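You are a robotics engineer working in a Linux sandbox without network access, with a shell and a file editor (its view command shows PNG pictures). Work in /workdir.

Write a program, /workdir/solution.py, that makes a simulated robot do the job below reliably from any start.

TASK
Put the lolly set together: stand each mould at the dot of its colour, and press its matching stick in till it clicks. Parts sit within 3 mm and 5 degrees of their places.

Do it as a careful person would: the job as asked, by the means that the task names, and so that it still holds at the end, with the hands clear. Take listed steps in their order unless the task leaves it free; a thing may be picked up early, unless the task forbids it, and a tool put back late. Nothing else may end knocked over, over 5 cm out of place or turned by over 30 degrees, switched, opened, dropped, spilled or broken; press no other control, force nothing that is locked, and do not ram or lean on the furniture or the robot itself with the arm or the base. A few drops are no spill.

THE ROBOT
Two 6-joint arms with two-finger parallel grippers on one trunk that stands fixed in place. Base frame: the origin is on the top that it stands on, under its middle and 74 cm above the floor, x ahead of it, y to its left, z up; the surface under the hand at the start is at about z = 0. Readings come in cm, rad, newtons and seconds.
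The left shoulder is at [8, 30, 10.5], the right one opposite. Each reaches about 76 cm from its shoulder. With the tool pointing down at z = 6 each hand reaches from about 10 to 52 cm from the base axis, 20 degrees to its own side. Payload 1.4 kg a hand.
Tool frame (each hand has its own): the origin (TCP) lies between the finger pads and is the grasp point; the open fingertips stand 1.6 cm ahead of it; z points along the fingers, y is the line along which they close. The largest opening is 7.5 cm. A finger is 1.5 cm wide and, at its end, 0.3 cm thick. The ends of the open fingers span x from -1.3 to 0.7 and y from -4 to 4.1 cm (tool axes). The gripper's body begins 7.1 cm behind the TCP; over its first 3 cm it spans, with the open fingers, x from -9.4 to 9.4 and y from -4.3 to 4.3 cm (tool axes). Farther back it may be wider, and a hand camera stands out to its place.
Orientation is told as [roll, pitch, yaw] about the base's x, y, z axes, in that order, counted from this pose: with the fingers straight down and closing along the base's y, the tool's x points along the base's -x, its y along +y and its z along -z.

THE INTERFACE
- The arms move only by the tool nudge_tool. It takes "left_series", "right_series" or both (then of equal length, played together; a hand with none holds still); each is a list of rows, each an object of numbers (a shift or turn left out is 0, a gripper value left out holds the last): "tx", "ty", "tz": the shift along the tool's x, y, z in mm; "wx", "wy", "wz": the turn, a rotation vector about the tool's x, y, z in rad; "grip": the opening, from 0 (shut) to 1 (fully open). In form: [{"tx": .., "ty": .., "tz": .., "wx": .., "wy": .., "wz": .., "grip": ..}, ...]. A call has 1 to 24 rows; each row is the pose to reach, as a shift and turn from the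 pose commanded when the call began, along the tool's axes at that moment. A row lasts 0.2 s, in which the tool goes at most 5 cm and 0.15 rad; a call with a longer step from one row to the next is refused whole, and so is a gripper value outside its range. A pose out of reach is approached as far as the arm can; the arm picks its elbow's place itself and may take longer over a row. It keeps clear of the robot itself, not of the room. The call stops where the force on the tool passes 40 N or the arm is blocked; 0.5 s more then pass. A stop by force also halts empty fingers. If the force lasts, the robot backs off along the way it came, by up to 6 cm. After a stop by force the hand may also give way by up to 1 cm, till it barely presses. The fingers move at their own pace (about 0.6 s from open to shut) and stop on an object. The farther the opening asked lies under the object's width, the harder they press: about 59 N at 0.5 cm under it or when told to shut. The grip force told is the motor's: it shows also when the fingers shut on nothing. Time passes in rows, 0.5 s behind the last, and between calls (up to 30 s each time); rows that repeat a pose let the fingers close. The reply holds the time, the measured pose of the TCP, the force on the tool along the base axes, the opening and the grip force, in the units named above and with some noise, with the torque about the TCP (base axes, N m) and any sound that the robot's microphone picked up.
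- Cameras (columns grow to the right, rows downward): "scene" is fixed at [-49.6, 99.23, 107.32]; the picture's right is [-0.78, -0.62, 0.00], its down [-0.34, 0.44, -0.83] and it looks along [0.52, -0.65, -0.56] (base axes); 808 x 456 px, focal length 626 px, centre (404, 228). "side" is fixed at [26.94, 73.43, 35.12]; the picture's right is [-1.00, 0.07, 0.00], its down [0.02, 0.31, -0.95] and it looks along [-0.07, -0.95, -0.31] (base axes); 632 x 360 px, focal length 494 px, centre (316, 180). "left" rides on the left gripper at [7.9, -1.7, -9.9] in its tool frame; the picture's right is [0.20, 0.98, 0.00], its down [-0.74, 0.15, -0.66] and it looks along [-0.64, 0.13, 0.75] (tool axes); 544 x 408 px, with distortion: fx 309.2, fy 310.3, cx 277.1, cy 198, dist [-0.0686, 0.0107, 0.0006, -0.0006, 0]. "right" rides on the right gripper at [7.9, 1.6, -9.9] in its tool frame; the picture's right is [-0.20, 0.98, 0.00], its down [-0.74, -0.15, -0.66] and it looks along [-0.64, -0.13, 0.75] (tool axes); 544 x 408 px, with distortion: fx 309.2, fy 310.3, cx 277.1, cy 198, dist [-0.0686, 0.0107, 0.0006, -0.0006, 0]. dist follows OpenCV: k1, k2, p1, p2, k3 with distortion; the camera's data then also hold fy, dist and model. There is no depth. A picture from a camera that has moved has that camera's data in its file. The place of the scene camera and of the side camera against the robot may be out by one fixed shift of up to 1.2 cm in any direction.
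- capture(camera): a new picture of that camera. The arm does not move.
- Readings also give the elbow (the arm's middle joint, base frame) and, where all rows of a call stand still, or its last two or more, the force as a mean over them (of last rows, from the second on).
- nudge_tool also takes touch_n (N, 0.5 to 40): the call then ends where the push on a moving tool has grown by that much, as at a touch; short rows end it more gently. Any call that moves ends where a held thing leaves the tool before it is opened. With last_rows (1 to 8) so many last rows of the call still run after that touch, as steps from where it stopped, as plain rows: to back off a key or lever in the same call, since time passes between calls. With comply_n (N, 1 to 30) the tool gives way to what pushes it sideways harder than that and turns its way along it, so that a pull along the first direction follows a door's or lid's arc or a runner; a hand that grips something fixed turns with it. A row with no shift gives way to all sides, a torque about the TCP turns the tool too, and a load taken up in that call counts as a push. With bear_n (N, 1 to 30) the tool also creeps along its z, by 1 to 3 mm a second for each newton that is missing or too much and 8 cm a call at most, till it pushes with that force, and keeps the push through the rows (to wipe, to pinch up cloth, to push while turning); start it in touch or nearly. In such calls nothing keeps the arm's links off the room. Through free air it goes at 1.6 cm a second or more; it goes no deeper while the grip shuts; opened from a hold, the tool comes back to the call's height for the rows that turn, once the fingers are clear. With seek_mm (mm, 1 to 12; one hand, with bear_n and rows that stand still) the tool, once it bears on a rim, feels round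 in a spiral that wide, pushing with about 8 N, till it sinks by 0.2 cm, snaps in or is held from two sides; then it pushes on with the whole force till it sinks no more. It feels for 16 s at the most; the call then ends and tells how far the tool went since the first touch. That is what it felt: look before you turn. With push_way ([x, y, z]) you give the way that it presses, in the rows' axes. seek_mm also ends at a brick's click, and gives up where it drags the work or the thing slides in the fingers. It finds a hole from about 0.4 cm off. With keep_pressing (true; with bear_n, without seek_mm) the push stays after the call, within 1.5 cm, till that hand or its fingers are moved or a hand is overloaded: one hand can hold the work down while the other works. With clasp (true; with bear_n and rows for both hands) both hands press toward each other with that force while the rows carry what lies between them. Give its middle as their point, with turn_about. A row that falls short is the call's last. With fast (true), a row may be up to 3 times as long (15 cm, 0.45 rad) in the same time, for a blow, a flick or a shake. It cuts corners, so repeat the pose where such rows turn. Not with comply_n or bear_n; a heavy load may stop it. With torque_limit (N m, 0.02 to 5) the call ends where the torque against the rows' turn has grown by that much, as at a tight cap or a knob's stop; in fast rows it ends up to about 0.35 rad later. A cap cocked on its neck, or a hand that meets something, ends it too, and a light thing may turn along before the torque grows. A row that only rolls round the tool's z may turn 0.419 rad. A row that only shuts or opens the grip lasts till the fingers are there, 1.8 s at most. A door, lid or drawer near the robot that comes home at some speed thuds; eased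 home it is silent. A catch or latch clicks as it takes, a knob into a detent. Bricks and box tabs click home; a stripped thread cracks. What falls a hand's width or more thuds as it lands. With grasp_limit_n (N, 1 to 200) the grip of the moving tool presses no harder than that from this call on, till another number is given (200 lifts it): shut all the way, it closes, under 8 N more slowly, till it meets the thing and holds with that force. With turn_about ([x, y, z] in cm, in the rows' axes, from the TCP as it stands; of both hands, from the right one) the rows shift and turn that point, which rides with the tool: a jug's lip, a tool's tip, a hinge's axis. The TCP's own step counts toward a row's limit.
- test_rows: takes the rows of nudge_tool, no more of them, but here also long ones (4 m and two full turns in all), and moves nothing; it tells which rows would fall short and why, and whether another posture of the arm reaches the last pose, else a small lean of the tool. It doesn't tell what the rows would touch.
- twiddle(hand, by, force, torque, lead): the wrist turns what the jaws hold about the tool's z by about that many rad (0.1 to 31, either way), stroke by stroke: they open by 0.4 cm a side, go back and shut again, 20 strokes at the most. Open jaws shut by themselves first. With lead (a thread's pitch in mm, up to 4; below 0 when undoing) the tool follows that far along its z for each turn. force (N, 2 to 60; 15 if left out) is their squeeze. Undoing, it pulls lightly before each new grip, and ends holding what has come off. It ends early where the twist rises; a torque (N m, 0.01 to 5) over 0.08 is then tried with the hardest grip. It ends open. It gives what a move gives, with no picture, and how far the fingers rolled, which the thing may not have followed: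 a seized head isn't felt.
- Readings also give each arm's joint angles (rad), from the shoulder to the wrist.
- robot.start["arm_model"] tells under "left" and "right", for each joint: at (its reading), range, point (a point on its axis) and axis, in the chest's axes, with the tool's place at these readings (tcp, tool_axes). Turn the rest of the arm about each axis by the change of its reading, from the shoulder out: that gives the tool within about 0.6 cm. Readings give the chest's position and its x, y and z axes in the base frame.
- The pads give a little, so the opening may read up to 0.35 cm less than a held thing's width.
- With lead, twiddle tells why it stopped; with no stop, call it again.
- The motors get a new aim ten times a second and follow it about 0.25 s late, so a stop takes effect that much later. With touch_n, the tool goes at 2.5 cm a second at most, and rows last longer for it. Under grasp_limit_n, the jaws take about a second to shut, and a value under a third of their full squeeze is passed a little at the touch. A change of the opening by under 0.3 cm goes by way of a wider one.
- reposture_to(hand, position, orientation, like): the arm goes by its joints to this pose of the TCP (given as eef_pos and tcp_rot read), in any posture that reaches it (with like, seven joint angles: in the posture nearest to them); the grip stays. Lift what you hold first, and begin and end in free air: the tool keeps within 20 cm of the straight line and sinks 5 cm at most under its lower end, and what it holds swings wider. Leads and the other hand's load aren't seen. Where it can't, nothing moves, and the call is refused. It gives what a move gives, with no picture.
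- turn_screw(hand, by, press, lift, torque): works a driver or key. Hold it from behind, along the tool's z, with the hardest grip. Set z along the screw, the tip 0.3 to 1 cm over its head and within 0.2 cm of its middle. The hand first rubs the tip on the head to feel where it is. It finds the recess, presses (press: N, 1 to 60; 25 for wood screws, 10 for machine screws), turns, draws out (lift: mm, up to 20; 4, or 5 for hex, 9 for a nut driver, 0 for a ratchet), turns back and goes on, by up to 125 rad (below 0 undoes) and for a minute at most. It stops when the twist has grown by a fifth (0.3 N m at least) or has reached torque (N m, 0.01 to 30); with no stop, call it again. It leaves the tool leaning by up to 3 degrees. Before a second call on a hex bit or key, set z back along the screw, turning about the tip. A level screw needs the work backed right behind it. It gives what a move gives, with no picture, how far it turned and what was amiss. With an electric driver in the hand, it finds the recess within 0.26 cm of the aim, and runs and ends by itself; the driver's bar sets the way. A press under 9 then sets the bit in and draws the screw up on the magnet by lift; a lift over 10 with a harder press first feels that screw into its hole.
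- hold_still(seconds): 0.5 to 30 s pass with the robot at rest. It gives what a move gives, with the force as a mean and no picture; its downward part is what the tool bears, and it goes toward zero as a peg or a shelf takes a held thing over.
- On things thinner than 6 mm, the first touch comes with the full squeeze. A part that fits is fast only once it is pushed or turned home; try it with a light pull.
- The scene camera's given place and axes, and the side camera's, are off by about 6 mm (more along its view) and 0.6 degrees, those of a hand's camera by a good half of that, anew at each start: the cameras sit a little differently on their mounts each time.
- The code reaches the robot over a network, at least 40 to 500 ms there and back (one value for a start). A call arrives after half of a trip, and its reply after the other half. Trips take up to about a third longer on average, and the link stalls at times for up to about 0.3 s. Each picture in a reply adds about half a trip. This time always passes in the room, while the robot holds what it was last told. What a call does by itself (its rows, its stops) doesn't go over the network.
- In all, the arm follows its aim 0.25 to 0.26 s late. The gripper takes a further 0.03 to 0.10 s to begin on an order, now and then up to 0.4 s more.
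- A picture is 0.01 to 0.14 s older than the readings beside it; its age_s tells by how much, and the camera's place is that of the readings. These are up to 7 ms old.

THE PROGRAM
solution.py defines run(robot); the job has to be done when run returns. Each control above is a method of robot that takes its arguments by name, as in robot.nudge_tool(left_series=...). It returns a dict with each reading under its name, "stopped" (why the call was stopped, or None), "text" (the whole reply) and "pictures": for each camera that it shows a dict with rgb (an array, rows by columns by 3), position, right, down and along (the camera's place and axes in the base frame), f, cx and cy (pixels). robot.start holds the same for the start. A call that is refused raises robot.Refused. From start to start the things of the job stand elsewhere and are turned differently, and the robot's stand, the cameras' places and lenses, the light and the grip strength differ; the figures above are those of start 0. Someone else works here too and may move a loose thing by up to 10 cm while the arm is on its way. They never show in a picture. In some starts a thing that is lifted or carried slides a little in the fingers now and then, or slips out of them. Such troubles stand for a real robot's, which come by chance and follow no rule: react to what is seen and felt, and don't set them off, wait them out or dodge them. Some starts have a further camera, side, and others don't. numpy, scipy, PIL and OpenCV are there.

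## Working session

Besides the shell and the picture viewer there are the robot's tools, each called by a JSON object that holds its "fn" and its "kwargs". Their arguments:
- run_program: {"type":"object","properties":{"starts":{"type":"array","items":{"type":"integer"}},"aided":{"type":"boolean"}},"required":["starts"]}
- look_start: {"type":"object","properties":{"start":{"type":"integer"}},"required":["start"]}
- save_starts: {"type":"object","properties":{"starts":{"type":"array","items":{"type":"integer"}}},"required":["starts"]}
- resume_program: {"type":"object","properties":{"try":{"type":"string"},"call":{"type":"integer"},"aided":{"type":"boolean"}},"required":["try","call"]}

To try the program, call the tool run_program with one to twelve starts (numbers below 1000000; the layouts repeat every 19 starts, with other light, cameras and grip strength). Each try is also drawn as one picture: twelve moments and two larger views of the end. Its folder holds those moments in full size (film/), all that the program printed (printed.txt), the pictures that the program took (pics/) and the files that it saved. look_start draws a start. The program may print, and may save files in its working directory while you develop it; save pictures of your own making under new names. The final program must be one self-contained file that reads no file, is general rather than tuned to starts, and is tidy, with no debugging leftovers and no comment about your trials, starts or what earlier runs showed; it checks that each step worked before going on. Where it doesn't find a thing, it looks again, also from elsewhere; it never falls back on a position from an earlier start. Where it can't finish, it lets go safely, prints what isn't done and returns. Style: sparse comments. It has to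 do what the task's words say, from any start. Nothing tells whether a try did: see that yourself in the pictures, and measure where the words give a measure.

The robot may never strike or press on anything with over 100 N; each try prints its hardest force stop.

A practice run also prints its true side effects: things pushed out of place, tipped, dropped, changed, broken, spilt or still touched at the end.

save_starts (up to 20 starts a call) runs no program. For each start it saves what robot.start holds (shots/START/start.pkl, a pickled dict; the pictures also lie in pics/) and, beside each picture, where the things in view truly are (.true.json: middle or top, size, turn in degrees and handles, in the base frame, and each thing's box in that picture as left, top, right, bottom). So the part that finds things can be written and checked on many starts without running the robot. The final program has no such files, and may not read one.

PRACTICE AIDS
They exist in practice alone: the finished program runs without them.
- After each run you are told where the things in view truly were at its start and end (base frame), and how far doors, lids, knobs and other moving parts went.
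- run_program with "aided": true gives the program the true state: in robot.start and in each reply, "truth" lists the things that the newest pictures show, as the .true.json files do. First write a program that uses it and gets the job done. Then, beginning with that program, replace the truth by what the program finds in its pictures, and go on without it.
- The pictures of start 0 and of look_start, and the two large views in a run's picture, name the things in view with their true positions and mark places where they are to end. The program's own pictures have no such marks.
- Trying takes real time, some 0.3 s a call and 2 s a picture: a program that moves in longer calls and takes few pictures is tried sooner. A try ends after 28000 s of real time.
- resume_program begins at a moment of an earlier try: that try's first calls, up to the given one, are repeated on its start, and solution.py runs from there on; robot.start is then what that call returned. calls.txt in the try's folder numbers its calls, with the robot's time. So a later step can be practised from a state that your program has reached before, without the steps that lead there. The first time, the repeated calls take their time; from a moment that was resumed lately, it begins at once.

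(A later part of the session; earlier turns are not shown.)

```bash
cd /workdir; awk -v a=14 -v b=45 '{n=$1; sub("#","",n); n+=0} n>=a && n<=b' runs/022_start111/trace.txt | cut -c1-200 | head -90
```

```text
  #14 find red stick 0.91 mid [ 33.84 -41.99   8.15] zaxis [0.01 0.02 1.  ] xhead -12.7 
  #14 find yellow stick 0.95 mid [ 46.03 -44.86   8.11] zaxis [-0.01  0.01  1.  ] xhead 167.2 
  #14 find green stick: none
  #14 find green stick: none
  #14 find blue stick 0.97 mid [ 39.93 -43.41   8.17] zaxis [0.   0.02 1.  ] xhead 167.3 
#14 t=177.4 == fit ['mould', 'yellow']
#14 t=177.4 == grasp ['mould', 'yellow']
#14 t=177.4 == slide ['mould', 'yellow']
  #14 SLIDE left at [37.62 22.37  4.5 ] z [ 0.  0. -1.] x [-0.97  0.26  0.  ] way [-4.33  2.5   0.  ]
  #15 l n=10 at [37.36 22.51 11.05] off [-0.26  0.14  0.55] [-0.44 -0.53 -0.3 ] F [-1.7  1.1 -1.5] w 0.66 
  #16 find yellow mould 0.98 mid [37.77 21.71  1.95] zaxis [-0.07 -1.   -0.  ] xhead -4.0 
  #16 find green mould 0.96 mid [32.98  9.78  2.18] zaxis [-0.02 -1.   -0.03] xhead -1.2 
  #16 find blue mould 0.81 mid [43.52 21.79  1.64] zaxis [-0.01 -1.    0.04] xhead -0.3 
  #17 l n=5 at [38.06 21.64  6.83] off [ 0.3  -0.07  1.02] [-0.7  -1.34 -0.08] F [-1.1  0.   1.1] w 0.66 
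  #18 l n=2 at [37.74 21.64  5.81] off [ 0.28 -0.14  0.9 ] [-0.99 -1.31 -0.16] F [0.4 0.  0.6] w 0.66 
  #19 l n=8 at [34.19 23.53  4.36] off [ 0.76 -0.68  0.85] [-1.79 -1.88  0.06] F [ 0.4 -1.1  0.9] w 0.66 
  #20 l n=7 at [34.27 23.48 11.3 ] off [ 0.08 -0.05 -0.06] [ 0.11 -0.03 -0.17] F [ 0.1  0.7 -2.5] w 0.66 
  #21 l n=4 at [34.3  23.51 11.38] off [ 0.11 -0.02  0.02] [-0.06 -0.22 -0.06] F [ 0.2  0.  -1. ] w 7.46 
  #22 find yellow mould 0.98 mid [37.79 21.78  1.76] zaxis [-0.07 -1.    0.01] xhead -3.8 
  #22 find green mould 0.94 mid [32.97  9.8   2.  ] zaxis [-0.02 -1.   -0.02] xhead -0.9 
  #22 find blue mould 0.69 mid [43.82 21.84  1.32] zaxis [-0.01 -1.    0.05] xhead -1.2 
  #22 find blue mould 0.68 mid [43.84 21.79  1.48] zaxis [0.05 1.   0.01] xhead 177.1 
#22 t=192.8 == grasp ['mould', 'yellow']
  #22 PLAN left at [-0.    0.73 -3.99] z [ 0.   -0.96 -0.27] y [-1. -0.  0.] open 5.6
  #23 l n=19 at [38.05 21.29 10.05] off [ 0.07 -0.07  0.57] [-0.85 -0.85 -0.15] F [-2.6  0.7 -1.3] w 5.57 
  #24 find yellow mould 0.90 mid [37.9  21.77  1.85] zaxis [-0.07 -1.    0.02] xhead -4.2 
  #24 find blue mould 0.97 mid [43.48 21.78  1.58] zaxis [-0.04 -1.    0.02] xhead -2.2 
#24 t=199.2 == slide ['mould', 'yellow']
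  #24 SLIDE left at [37.9  21.77  4.8 ] z [-0. -0. -1.] x [-0.97  0.26  0.  ] way [-4.33  2.5   0.  ]
  #25 l n=19 at [37.76 21.82 11.46] off [-0.14  0.05  0.66] [-0.19 -0.72 -0.07] F [-2.7 -0.7 -2. ] w 0.67 
  #26 find yellow mould 0.97 mid [37.83 21.93  2.  ] zaxis [-0.07 -1.    0.01] xhead -3.8 
  #26 find green mould 0.92 mid [33.06  9.97  2.31] zaxis [-0.02 -1.   -0.04] xhead -0.9 
  #26 find blue mould 0.81 mid [43.49 22.02  1.74] zaxis [-0.01 -1.    0.06] xhead -0.5 
  #27 l n=5 at [38.02 21.7   6.78] off [ 0.25 -0.21  0.82] [-0.55 -0.92 -0.47] F [ 1.4 -0.8  0.6] w 0.67 
  #28 l n=2 at [37.78 21.82  6.06] off [ 0.27 -0.31  0.93] [-0.78 -1.34 -0.42] F [-1.8  0.   2. ] w 0.67 
  #29 l n=8 at [33.79 23.97  3.87] off [ 0.35 -0.44  0.21] [-1.18 -0.88  0.25] F [ 1.7 -0.1 -0.1] w 0.67 
  #30 l n=6 at [33.8  23.93 10.78] off [ 0.01 -0.04 -0.09] [-0.11  0.03 -0.12] F [-0.3  0.3 -2.2] w 0.67 
  #31 l n=4 at [33.76 23.93 10.92] off [-0.03 -0.04  0.05] [-0.22  0.06 -0.24] F [-2.4 -0.3 -1.2] w 7.51 
  #32 find yellow mould 0.99 mid [37.78 21.86  1.73] zaxis [-0.07 -1.    0.01] xhead -3.9 
  #32 find green mould 0.93 mid [33.    9.83  1.9 ] zaxis [-0.02 -1.   -0.02] xhead -0.9 
  #32 find blue mould 0.76 mid [43.94 21.88  1.26] zaxis [-0.02 -1.    0.06] xhead -1.9 
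#32 t=215.9 == grasp ['mould', 'yellow']
  #32 PLAN left at [ 0.    0.75 -6.59] z [ 0.   -0.97  0.25] y [ 1.  0. -0.] open 5.6
  #33 l n=15 at [38.21 23.9  10.06] off [ 0.   -0.14  0.6 ] [-0.09 -1.18 -0.09] F [-1.7 -0.4 -0.4] w 5.6 
  #34 find yellow mould 0.98 mid [37.88 21.95  1.89] zaxis [-0.07 -1.   -0.01] xhead -3.8 
  #34 find blue mould 0.92 mid [43.43 21.97  1.58] zaxis [-0.02 -1.   -0.01] xhead -1.2 
#34 t=220.8 == slide ['mould', 'yellow']
  #34 SLIDE left at [37.88 21.95  4.81] z [-0.  0. -1.] x [-0.97  0.26 -0.  ] way [-4.83  1.29  0.  ]
  #35 l n=15 at [37.87 21.85 11.35] off [-0.01 -0.1   0.54] [-0.81 -0.79 -0.19] F [-2.5  0.4 -1.2] w 0.52 
  #36 find yellow mould 0.98 mid [37.77 21.85  2.  ] zaxis [-0.07 -1.    0.01] xhead -4.0 
  #36 find green mould 0.96 mid [32.98  9.86  2.2 ] zaxis [-0.02 -1.   -0.04] xhead -1.2 
  #37 l n=5 at [38.17 21.77  6.87] off [ 0.43 -0.14  0.95] [-0.44 -1.49  0.07] F [0.2 0.6 2.1] w 0.52 
  #38 l n=3 at [37.74 21.86  5.99] off [ 0.42 -0.18  0.97] [-0.54 -1.71  0.08] F [-0.2 -1.3  1.3] w 0.52 
  #39 l n=8 at [33.42 22.81  4.01] off [ 0.51 -0.39  0.39] [-1.02 -0.98 -0.18] F [ 1.5 -0.8  0.6] w 0.52 
  #40 l n=6 at [33.43 22.82 10.94] off [ 0.01  0.01 -0.07] [-0.11  0.03 -0.  ] F [ 0.3  0.9 -2.5] w 0.52 
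  #41 l n=4 at [33.46 22.83 11.  ] off [ 0.04  0.02 -0.01] [-0.14 -0.08 -0.12] F [-1.2  0.5 -0.5] w 7.49 
  #42 find yellow mould 0.98 mid [37.82 21.92  1.71] zaxis [-0.07 -1.    0.01] xhead -3.8 
  #42 find green mould 0.92 mid [33.01  9.88  1.9 ] zaxis [-0.02 -1.   -0.02] xhead -1.0 
  #42 find blue mould 0.75 mid [43.95 21.95  1.28] zaxis [-0.01 -1.    0.04] xhead -0.9 
#42 t=236.6 == grasp ['mould', 'yellow']
  #42 PLAN left at [ 0.    0.74 -6.59] z [ 0.   -0.97  0.25] y [1. 0. 0.] open 5.6
  #43 l n=15 at [38.34 23.97  9.97] off [ 0.07 -0.13  0.55] [-0.19 -0.87  0.13] F [-1.1  0.7 -0.4] w 5.61 
  #44 find yellow mould 0.97 mid [37.89 21.94  1.91] zaxis [-0.07 -1.   -0.01] xhead -3.8 
  #44 find blue mould 0.93 mid [43.42 21.97  1.61] zaxis [-0.02 -1.   -0.01] xhead -1.1 
#44 t=241.7 == slide ['mould', 'yellow']
  #44 SLIDE left at [37.89 21.94  4.84] z [ 0. -0. -1.] x [-0.97  0.26 -0.  ] way [-4.83  1.29  0.  ]
  #45 l n=15 at [37.97 21.8  11.45] off [ 0.08 -0.14  0.61] [-0.78 -0.92 -0.3 ] F [-3.5  1.7 -1.4] w 0.57 
```

```bash
cd /workdir; awk -v a=300 -v b=420 '{n=$1; sub("#","",n); n+=0} n>=a && n<=b' runs/022_start111/trace.txt | cut -c1-170 | grep -v "green mould\|== regroup" | head -150
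```

```text
  #300 l n=4 at [34.69 22.84 11.27] off [ 0.05 -0.1   0.1 ] [-0.32 -0.09 -0.24] F [ 0.1  0.  -0.5] w 7.44 
  #301 find yellow mould 0.98 mid [38.91 21.96  1.73] zaxis [-0.1  -0.99  0.02] xhead -6.0 
  #301 find blue mould 0.54 mid [45.47 21.77  0.34] zaxis [-0.03 -1.    0.03] xhead -2.4 
  #301 find blue mould 0.74 mid [44.94 21.86  0.88] zaxis [-0.02 -1.    0.02] xhead 178.3 
#301 t=755.1 == grasp ['mould', 'yellow']
  #301 PLAN left at [ 0.    0.79 -7.59] z [-0.   -1.   -0.02] y [1. 0. 0.] open 5.6
  #302 l n=15 at [39.63 25.03 10.01] off [ 0.09 -0.09  0.54] [-0.62 -1.    0.39] F [-1.1  0.7 -0.2] w 5.55 
  #303 find yellow mould 0.98 mid [39.03 22.12  1.9 ] zaxis [-0.1  -0.99 -0.01] xhead -5.9 
  #303 find blue mould 0.66 mid [43.96 21.78  1.09] zaxis [-0.04 -1.    0.07] xhead 175.6 
  #303 find blue mould 0.69 mid [43.9  21.77  1.1 ] zaxis [-0.03 -1.    0.09] xhead -1.8 
  #303 PLAN left at [ 0.    0.62 -2.51] z [-0.   -1.    0.01] y [-1.  0. -0.] open 5.6
  #305 l n=29 at [39.32 19.94 10.1 ] off [ 0.05 -0.24  0.61] [-0.59 -0.7  -0.35] F [-0.6 -0.2 -0.3] w 5.55 
  #306 find yellow mould 0.92 mid [38.94 22.    1.61] zaxis [-0.1  -1.    0.01] xhead -5.6 
  #306 find blue mould 0.66 mid [43.63 21.91  1.45] zaxis [-0.02 -1.   -0.01] xhead 178.7 
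  #306 find blue mould 0.95 mid [43.59 21.85  1.52] zaxis [-0.03 -1.    0.01] xhead -1.8 
#306 t=769.8 == slide ['mould', 'yellow']
  #306 SLIDE left at [38.94 22.    4.52] z [ 0.  0. -1.] x [-0.97  0.26 -0.  ] way [-4.83  1.29  0.  ]
  #307 l n=19 at [38.91 21.95 11.11] off [-0.03 -0.05  0.59] [-0.54 -0.92  0.39] F [-2.   0.5 -0.6] w 0.66 
  #308 find yellow mould 0.99 mid [38.92 21.94  1.98] zaxis [-0.1  -0.99  0.01] xhead -5.9 
  #308 find blue mould 0.62 mid [44.6  21.72  1.53] zaxis [0.08 1.   0.03] xhead -4.4 
  #308 find blue mould 0.53 mid [44.61 21.83  1.68] zaxis [-0.01 -1.    0.  ] xhead -0.4 
  #309 l n=5 at [39.14 21.78  6.84] off [ 0.24 -0.14  0.95] [-1.07 -1.21  0.47] F [-0.5  0.2  1. ] w 0.66 
  #310 l n=2 at [38.84 21.81  5.82] off [ 0.18 -0.25  0.83] [-1.23 -1.23  0.38] F [-0.2  0.3  1. ] w 0.66 
  #311 l n=8 at [34.53 22.71  4.13] off [ 0.46 -0.51  0.54] [-1.16 -1.3  -0.16] F [ 0.5 -0.5 -0.2] w 0.66 
  #312 l n=7 at [34.67 22.7  11.05] off [ 0.14 -0.01 -0.08] [-0.11  0.03 -0.23] F [ 0.6  0.6 -0.8] w 0.66 
  #313 l n=4 at [34.69 22.64 11.17] off [ 0.16 -0.07  0.04] [-0.38 -0.31 -0.13] F [ 0.8 -0.2 -0.8] w 7.5 
  #314 find yellow mould 0.98 mid [38.94 21.96  1.72] zaxis [-0.1  -0.99  0.01] xhead -5.9 
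  #314 find blue mould 0.55 mid [45.16 21.74  0.76] zaxis [-0.05 -1.    0.06] xhead -4.8 
  #314 find blue mould 0.76 mid [44.91 21.78  0.98] zaxis [-0.05 -1.    0.05] xhead 175.8 
#314 t=787.3 == grasp ['mould', 'yellow']
  #314 PLAN left at [-0.    0.74 -5.59] z [-0.   -0.97  0.25] y [ 1. -0.  0.] open 5.6
  #315 l n=15 at [39.34 22.94 10.02] off [-0.03 -0.18  0.58] [-0.   -1.01 -0.01] F [-0.3  0.9 -0.7] w 5.61 
  #316 find yellow mould 0.98 mid [39.04 22.09  1.86] zaxis [-0.1  -1.   -0.01] xhead -5.6 
  #316 find blue mould 0.57 mid [44.08 21.7   0.95] zaxis [-0.09 -0.99  0.12] xhead 172.4 
  #316 find blue mould 0.61 mid [44.   21.72  1.03] zaxis [-0.03 -1.    0.09] xhead -2.0 
  #316 PLAN left at [-0.   0.6 -7.6] z [-0.   -1.    0.01] y [ 1. -0.  0.] open 5.6
  #317 l n=7 at [39.84 25.14 10.01] off [ 0.06 -0.09  0.54] [-0.79 -1.04 -0.13] F [-1.2  2.  -0.2] w 5.61 
  #318 find yellow mould 0.98 mid [39.04 22.14  1.95] zaxis [-0.11 -0.99 -0.01] xhead -6.0 
  #318 find blue mould 0.65 mid [43.93 21.85  1.28] zaxis [-0.04 -1.    0.05] xhead 176.5 
  #318 find blue mould 0.77 mid [43.86 21.87  1.32] zaxis [-0.04 -1.    0.06] xhead -2.0 
  #318 PLAN left at [ 0.    0.55 -7.61] z [-0.   -1.    0.01] y [ 1. -0. -0.] open 5.6
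  #319 l n=4 at [39.91 25.05  6.91] off [ 0.29 -0.24  0.88] [-0.84 -1.42  0.2 ] F [-0.6  0.   1.2] w 5.61 
  #320 l n=2 at [39.59 25.28  5.97] off [ 0.25 -0.25  0.82] [-0.83 -1.31 -0.  ] F [ 0.3 -0.2  0.8] w 5.61 
  #321 find yellow mould 0.96 mid [39.26 22.08  1.97] zaxis [-0.1  -0.99 -0.01] xhead -5.9 
  #322 l n=3 at [39.96 25.21  4.47] off [ 0.34 -0.05  1.9 ] [-0.41 -1.57 -0.  ] F [-2.1 -0.6  7.5] w 5.6 
  #323 l n=2 at [39.95 25.19  4.43] off [ 0.66 -0.12  2.76] [-0.6  -3.21 -0.02] F [-2.6 -0.3 10.3] w 5.6 
  #324 l n=2 at [39.97 25.22  4.42] off [ 0.85 -0.16  2.75] [-0.75 -3.49 -0.03] F [-0.7 -0.6 11.9] w 5.6 
  #325 l n=2 at [39.98 25.23  4.43] off [ 0.86 -0.19  2.76] [-0.49 -3.53 -0.06] F [-3.7  0.1  8.8] w 5.61 
  #326 find yellow mould 0.96 mid [39.34 22.11  1.89] zaxis [-0.1  -1.   -0.01] xhead -5.6 
  #327 l n=2 at [40.   25.23  4.45] off [ 0.31 -0.06  1.99] [ 0.53 -2.15 -0.28] F [-2.2 -1.   6.7] w 5.61 
  #328 l n=2 at [40.   25.21  4.43] off [ 0.61 -0.14  2.87] [ 0.75 -3.61 -0.33] F [-3.  -0.6 11.7] w 5.57 
  #329 l n=2 at [40.01 25.22  4.42] off [ 0.82 -0.21  2.86] [ 0.97 -3.61 -0.37] F [-2.2 -1.  10.7] w 5.57 
  #330 l n=2 at [40.02 25.24  4.4 ] off [ 0.83 -0.26  2.84] [ 0.49 -3.77 -0.26] F [-2.2 -2.  11.9] w 5.57 
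  #331 find yellow mould 0.97 mid [39.33 22.08  1.88] zaxis [-0.1 -1.  -0. ] xhead -5.6 
  #332 TEXT stopped in row 1 (left hand): the force on the tool passed its limit at 40 N (the readings are from after the stop); the commanded pose is now the measured on
#332 PRINT Trying again: the left arm was stopped: stopped in row 1 (left hand): the force on the tool passed its limit at 40 N (the readings are from after the stop); th
  #333 TEXT None ['stops so far: 1, the hardest at 40 N']
  #333 l n=4 at [40.19 25.44  7.86] off [-0.02  0.02 -0.75] [ 0.14  0.79 -0.11] F [ 0.1  0.8 -0.8] w 3.73 
  #334 TEXT None ['stops so far: 1, the hardest at 40 N']
  #334 l n=3 at [40.22 25.4  10.77] off [ 0.03 -0.04 -0.59] [-0.13  0.42  0.06] F [-0.9 -0.2 -0.7] w 3.73 
  #335 TEXT None ['stops so far: 1, the hardest at 40 N']
  #335 l n=3 at [40.31 25.37 14.05] off [ 0.09 -0.03 -0.22] [-0.18 -0.1   0.06] F [-1.9  0.8 -1.4] w 3.73 
  #336 TEXT None ['stops so far: 1, the hardest at 40 N']
  #336 l n=4 at [40.32 25.36 14.06] off [ 0.1  -0.04 -0.21] [-0.13 -0.1   0.06] F [-1.2  0.3 -0.5] w 7.51 
#336 t=821.0 == search ['mould', 'yellow']
  #337 TEXT None ['stops so far: 1, the hardest at 40 N']
  #337 l n=17 at [34.93 22.01 17.52] off [ 0.31 -0.1  -0.48] [-0.27  0.27 -0.65] F [ 1.7 -0.2  0.6] w 7.51 
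  #338 stand NOT SEEN [0.25, 0.0]
  #338 find yellow stick: none
#338 t=825.5 == study ['left', 'mould', 'yellow']
  #339 TEXT None ['stops so far: 1, the hardest at 40 N']
  #339 l n=11 at [36.19 24.46 17.55] off [ 0.26  0.02 -0.45] [-0.48  0.46  0.38] F [ 0.6 -0.1  0.6] w 7.51 
  #340 stand NOT SEEN [0.45]
  #340 find yellow stick: none
  #341 TEXT None ['stops so far: 1, the hardest at 40 N']
  #341 l n=19 at [36.38 19.55 17.76] off [-0.16 -0.02 -0.24] [-0.04  0.4  -0.39] F [-1.2 -1.2 -0.9] w 7.51 
  #342 stand NOT SEEN [0.0]
  #342 find yellow stick: none
  #343 TEXT None ['stops so far: 1, the hardest at 40 N']
  #343 l n=11 at [35.09 21.77 17.64] off [ 0.09 -0.11 -0.36] [-0.57  0.19  0.16] F [-1.   1.  -0.9] w 7.51 
  #344 stand NOT SEEN [0.0]
  #344 find yellow stick: none
  #344 find yellow mould 0.97 mid [40.15 21.98  1.58] zaxis [-0.2  -0.98  0.02] xhead -11.8 
#344 t=838.5 == grasp ['mould', 'yellow']
#344 t=838.5 == slide ['mould', 'yellow']
  #344 SLIDE left at [40.15 21.98  4.45] z [-0. -0. -1.] x [-0.97  0.26 -0.  ] way [-4.83  1.29  0.  ]
  #345 TEXT None ['stops so far: 1, the hardest at 40 N']
  #345 l n=6 at [40.15 21.81 10.46] off [ 0.   -0.17  0.01] [-0.62  0.11 -0.07] F [-1.9  0.8 -0.8] w 0.62 
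  #346 find yellow mould 0.98 mid [40.49 21.89  2.  ] zaxis [-0.19 -0.98  0.02] xhead -11.2 
  #346 find blue mould 0.69 mid [45.89 22.01  1.7 ] zaxis [-0.1  -0.99 -0.01] xhead 174.5 
  #346 find blue mould 0.55 mid [46.39 21.84  1.55] zaxis [0.16 0.99 0.04] xhead 170.7 
  #347 TEXT None ['stops so far: 1, the hardest at 40 N']
  #347 l n=5 at [40.84 21.65  6.18] off [ 0.35 -0.21  0.31] [-1.04 -0.61 -0.42] F [-1.4 -0.2  1.5] w 0.62 
  #348 TEXT None ['stops so far: 1, the hardest at 40 N']
  #348 l n=2 at [40.52 22.01  5.64] off [ 0.39 -0.07  0.08] [-0.69 -0.64 -0.44] F [-2.7  0.5  0.8] w 0.62 
  #349 TEXT None ['stops so far: 1, the hardest at 40 N']
  #349 l n=2 at [40.34 22.    5.69] off [ 0.24  0.07 -0.1 ] [-0.35 -0.25 -0.17] F [-1.5  0.7  0.4] w 0.62 
  #350 TEXT None ['stops so far: 1, the hardest at 40 N']
  #350 l n=2 at [40.45 21.91  5.81] off [ 0.21  0.11 -0.16] [-0.07 -0.09 -0.01] F [ 0.8  0.  -0.5] w 0.62 
  #351 TEXT None ['stops so far: 1, the hardest at 40 N']
  #351 l n=10 at [39.58 22.28  4.88] off [ 3.92 -0.88  1.31] [-2.14 -9.27 -0.05] F [ 3.4 -1.4  8.1] w 0.62 
#351 PRINT Trying again: the left hand did not arrive
  #352 TEXT None ['stops so far: 1, the hardest at 40 N']
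  #352 l n=6 at [39.02 22.38  7.91] off [ 0.09 -0.02 -0.92] [-0.06  0.9   0.01] F [ 1.1  0.1 -1.5] w 0.62 
  #353 TEXT None ['stops so far: 1, the hardest at 40 N']
  #353 l n=3 at [39.16 22.4  10.89] off [ 0.14  0.02 -0.52] [0.07 0.28 0.11] F [-1.9  1.1 -1. ] w 0.62 
  #354 TEXT None ['stops so far: 1, the hardest at 40 N']
  #354 l n=3 at [39.25 22.44 14.03] off [ 0.09  0.04 -0.36] [-0.17 -0.19 -0.02] F [-1.6 -1.3 -0.3] w 0.62 
  #355 TEXT None ['stops so far: 1, the hardest at 40 N']
  #355 l n=4 at [39.21 22.47 14.12] off [ 0.05  0.07 -0.27] [-0.14 -0.08 -0.02] F [-0.6 -0.4 -0.3] w 7.5 
#355 t=862.0 == grasp ['mould', 'yellow']
#355 t=862.0 == slide ['mould', 'yellow']
  #355 SLIDE left at [40.49 21.89  4.87] z [ 0.  0. -1.] x [-0.97  0.26 -0.  ] way [-4.83  1.29  0.  ]
  #356 TEXT None ['stops so far: 1, the hardest at 40 N']
  #356 l n=5 at [40.57 22.   10.89] off [0.08 0.11 0.02] [-0.33 -0.33  0.04] F [-1.4  1.3 -0.5] w 0.64 
  #357 find yellow mould 0.98 mid [40.39 21.74  2.02] zaxis [-0.2  -0.98  0.02] xhead -11.3 
  #357 find blue mould 0.69 mid [45.79 21.86  1.68] zaxis [-0.09 -1.   -0.02] xhead 175.4 
  #357 find blue mould 0.54 mid [46.18 21.68  1.6 ] zaxis [0.16 0.99 0.04] xhead 170.6 
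  #358 TEXT None ['stops so far: 1, the hardest at 40 N']
  #358 l n=5 at [40.82 21.83  6.15] off [0.41 0.08 0.26] [-0.18 -1.16  0.1 ] F [ 0.4 -0.3  1.2] w 0.64 
  #359 TEXT None ['stops so far: 1, the hardest at 40 N']
  #359 l n=2 at [40.46 21.84  5.81] off [0.47 0.17 0.17] [-0.21 -1.05 -0.03] F [0.2 0.1 0.5] w 0.64 
  #360 TEXT None ['stops so far: 1, the hardest at 40 N']
  #360 l n=10 at [38.31 22.37  4.67] off [ 2.73 -0.67  1.08] [-1.75 -6.49 -0.01] F [ 3.6 -0.9  8.5] w 0.64 
#360 PRINT Trying again: the left hand did not arrive
  #361 TEXT None ['stops so far: 1, the hardest at 40 N']
  #361 l n=5 at [37.99 22.42  7.95] off [ 0.11 -0.08 -0.69] [ 0.02  0.94 -0.14] F [ 0.8 -0.2 -0.8] w 0.64 
  #362 TEXT None ['stops so far: 1, the hardest at 40 N']
  #362 l n=3 at [38.17 22.52 10.86] off [ 0.18  0.1  -0.59] [ 0.01  0.24 -0.01] F [ 1.7 -1.   0.2] w 0.64 
  #363 TEXT None ['stops so far: 1, the hardest at 40 N']
  #363 l n=3 at [38.29 22.51 14.24] off [ 0.12 -0.01 -0.12] [-0.2  -0.3  -0.01] F [-2.   0.1 -1.1] w 0.64 
  #364 TEXT None ['stops so far: 1, the hardest at 40 N']
  #364 l n=4 at [38.33 22.5  14.23] off [ 0.16 -0.02 -0.13] [-0.3  -0.45 -0.02] F [0.3 1.  0.1] w 7.46 
#364 t=878.5 == grasp ['mould', 'yellow']
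#364 t=878.5 == slide ['mould', 'yellow']
  #364 SLIDE left at [40.39 21.74  4.9 ] z [ 0.  0. -1.] x [-0.97  0.26 -0.  ] way [-4.83  1.29  0.  ]
  #365 TEXT None ['stops so far: 1, the hardest at 40 N']
  #365 l n=5 at [40.43 21.77 10.82] off [ 0.04  0.03 -0.08] [-0.6  -0.02 -0.01] F [-3.8  1.3 -1.4] w 0.67 
  #366 find yellow mould 0.98 mid [40.35 21.74  2.02] zaxis [-0.2  -0.98  0.02] xhead -11.5 
  #366 find blue mould 0.67 mid [45.85 21.83  1.53] zaxis [-0.09 -1.   -0.04] xhead 176.2 
  #366 find blue mould 0.54 mid [45.94 21.74  1.86] zaxis [-0.13 -0.99  0.06] xhead -7.6 
  #367 TEXT None ['stops so far: 1, the hardest at 40 N']
  #367 l n=5 at [40.68 21.68  6.15] off [ 0.33 -0.06  0.25] [-0.84 -0.59  0.11] F [ 0.3 -0.2  0.5] w 0.67 
  #368 TEXT None ['stops so far: 1, the hardest at 40 N']
  #368 l n=2 at [40.37 21.79  5.81] off [ 0.35 -0.01  0.16] [-0.74 -0.6   0.23] F [ 2.8 -0.5  1.1] w 0.67 
  #369 TEXT None ['stops so far: 1, the hardest at 40 N']
  #369 l n=10 at [38.31 22.37  4.74] off [ 2.79 -0.66  1.14] [-1.71 -6.47  0.12] F [ 3.1 -0.2  7.9] w 0.67 
#369 PRINT Trying again: the left hand did not arrive
  #370 TEXT None ['stops so far: 1, the hardest at 40 N']
  #370 l n=5 at [37.87 22.44  8.08] off [ 0.01 -0.04 -0.63] [-0.04  0.72 -0.14] F [-1.   1.  -1.6] w 0.67 
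```

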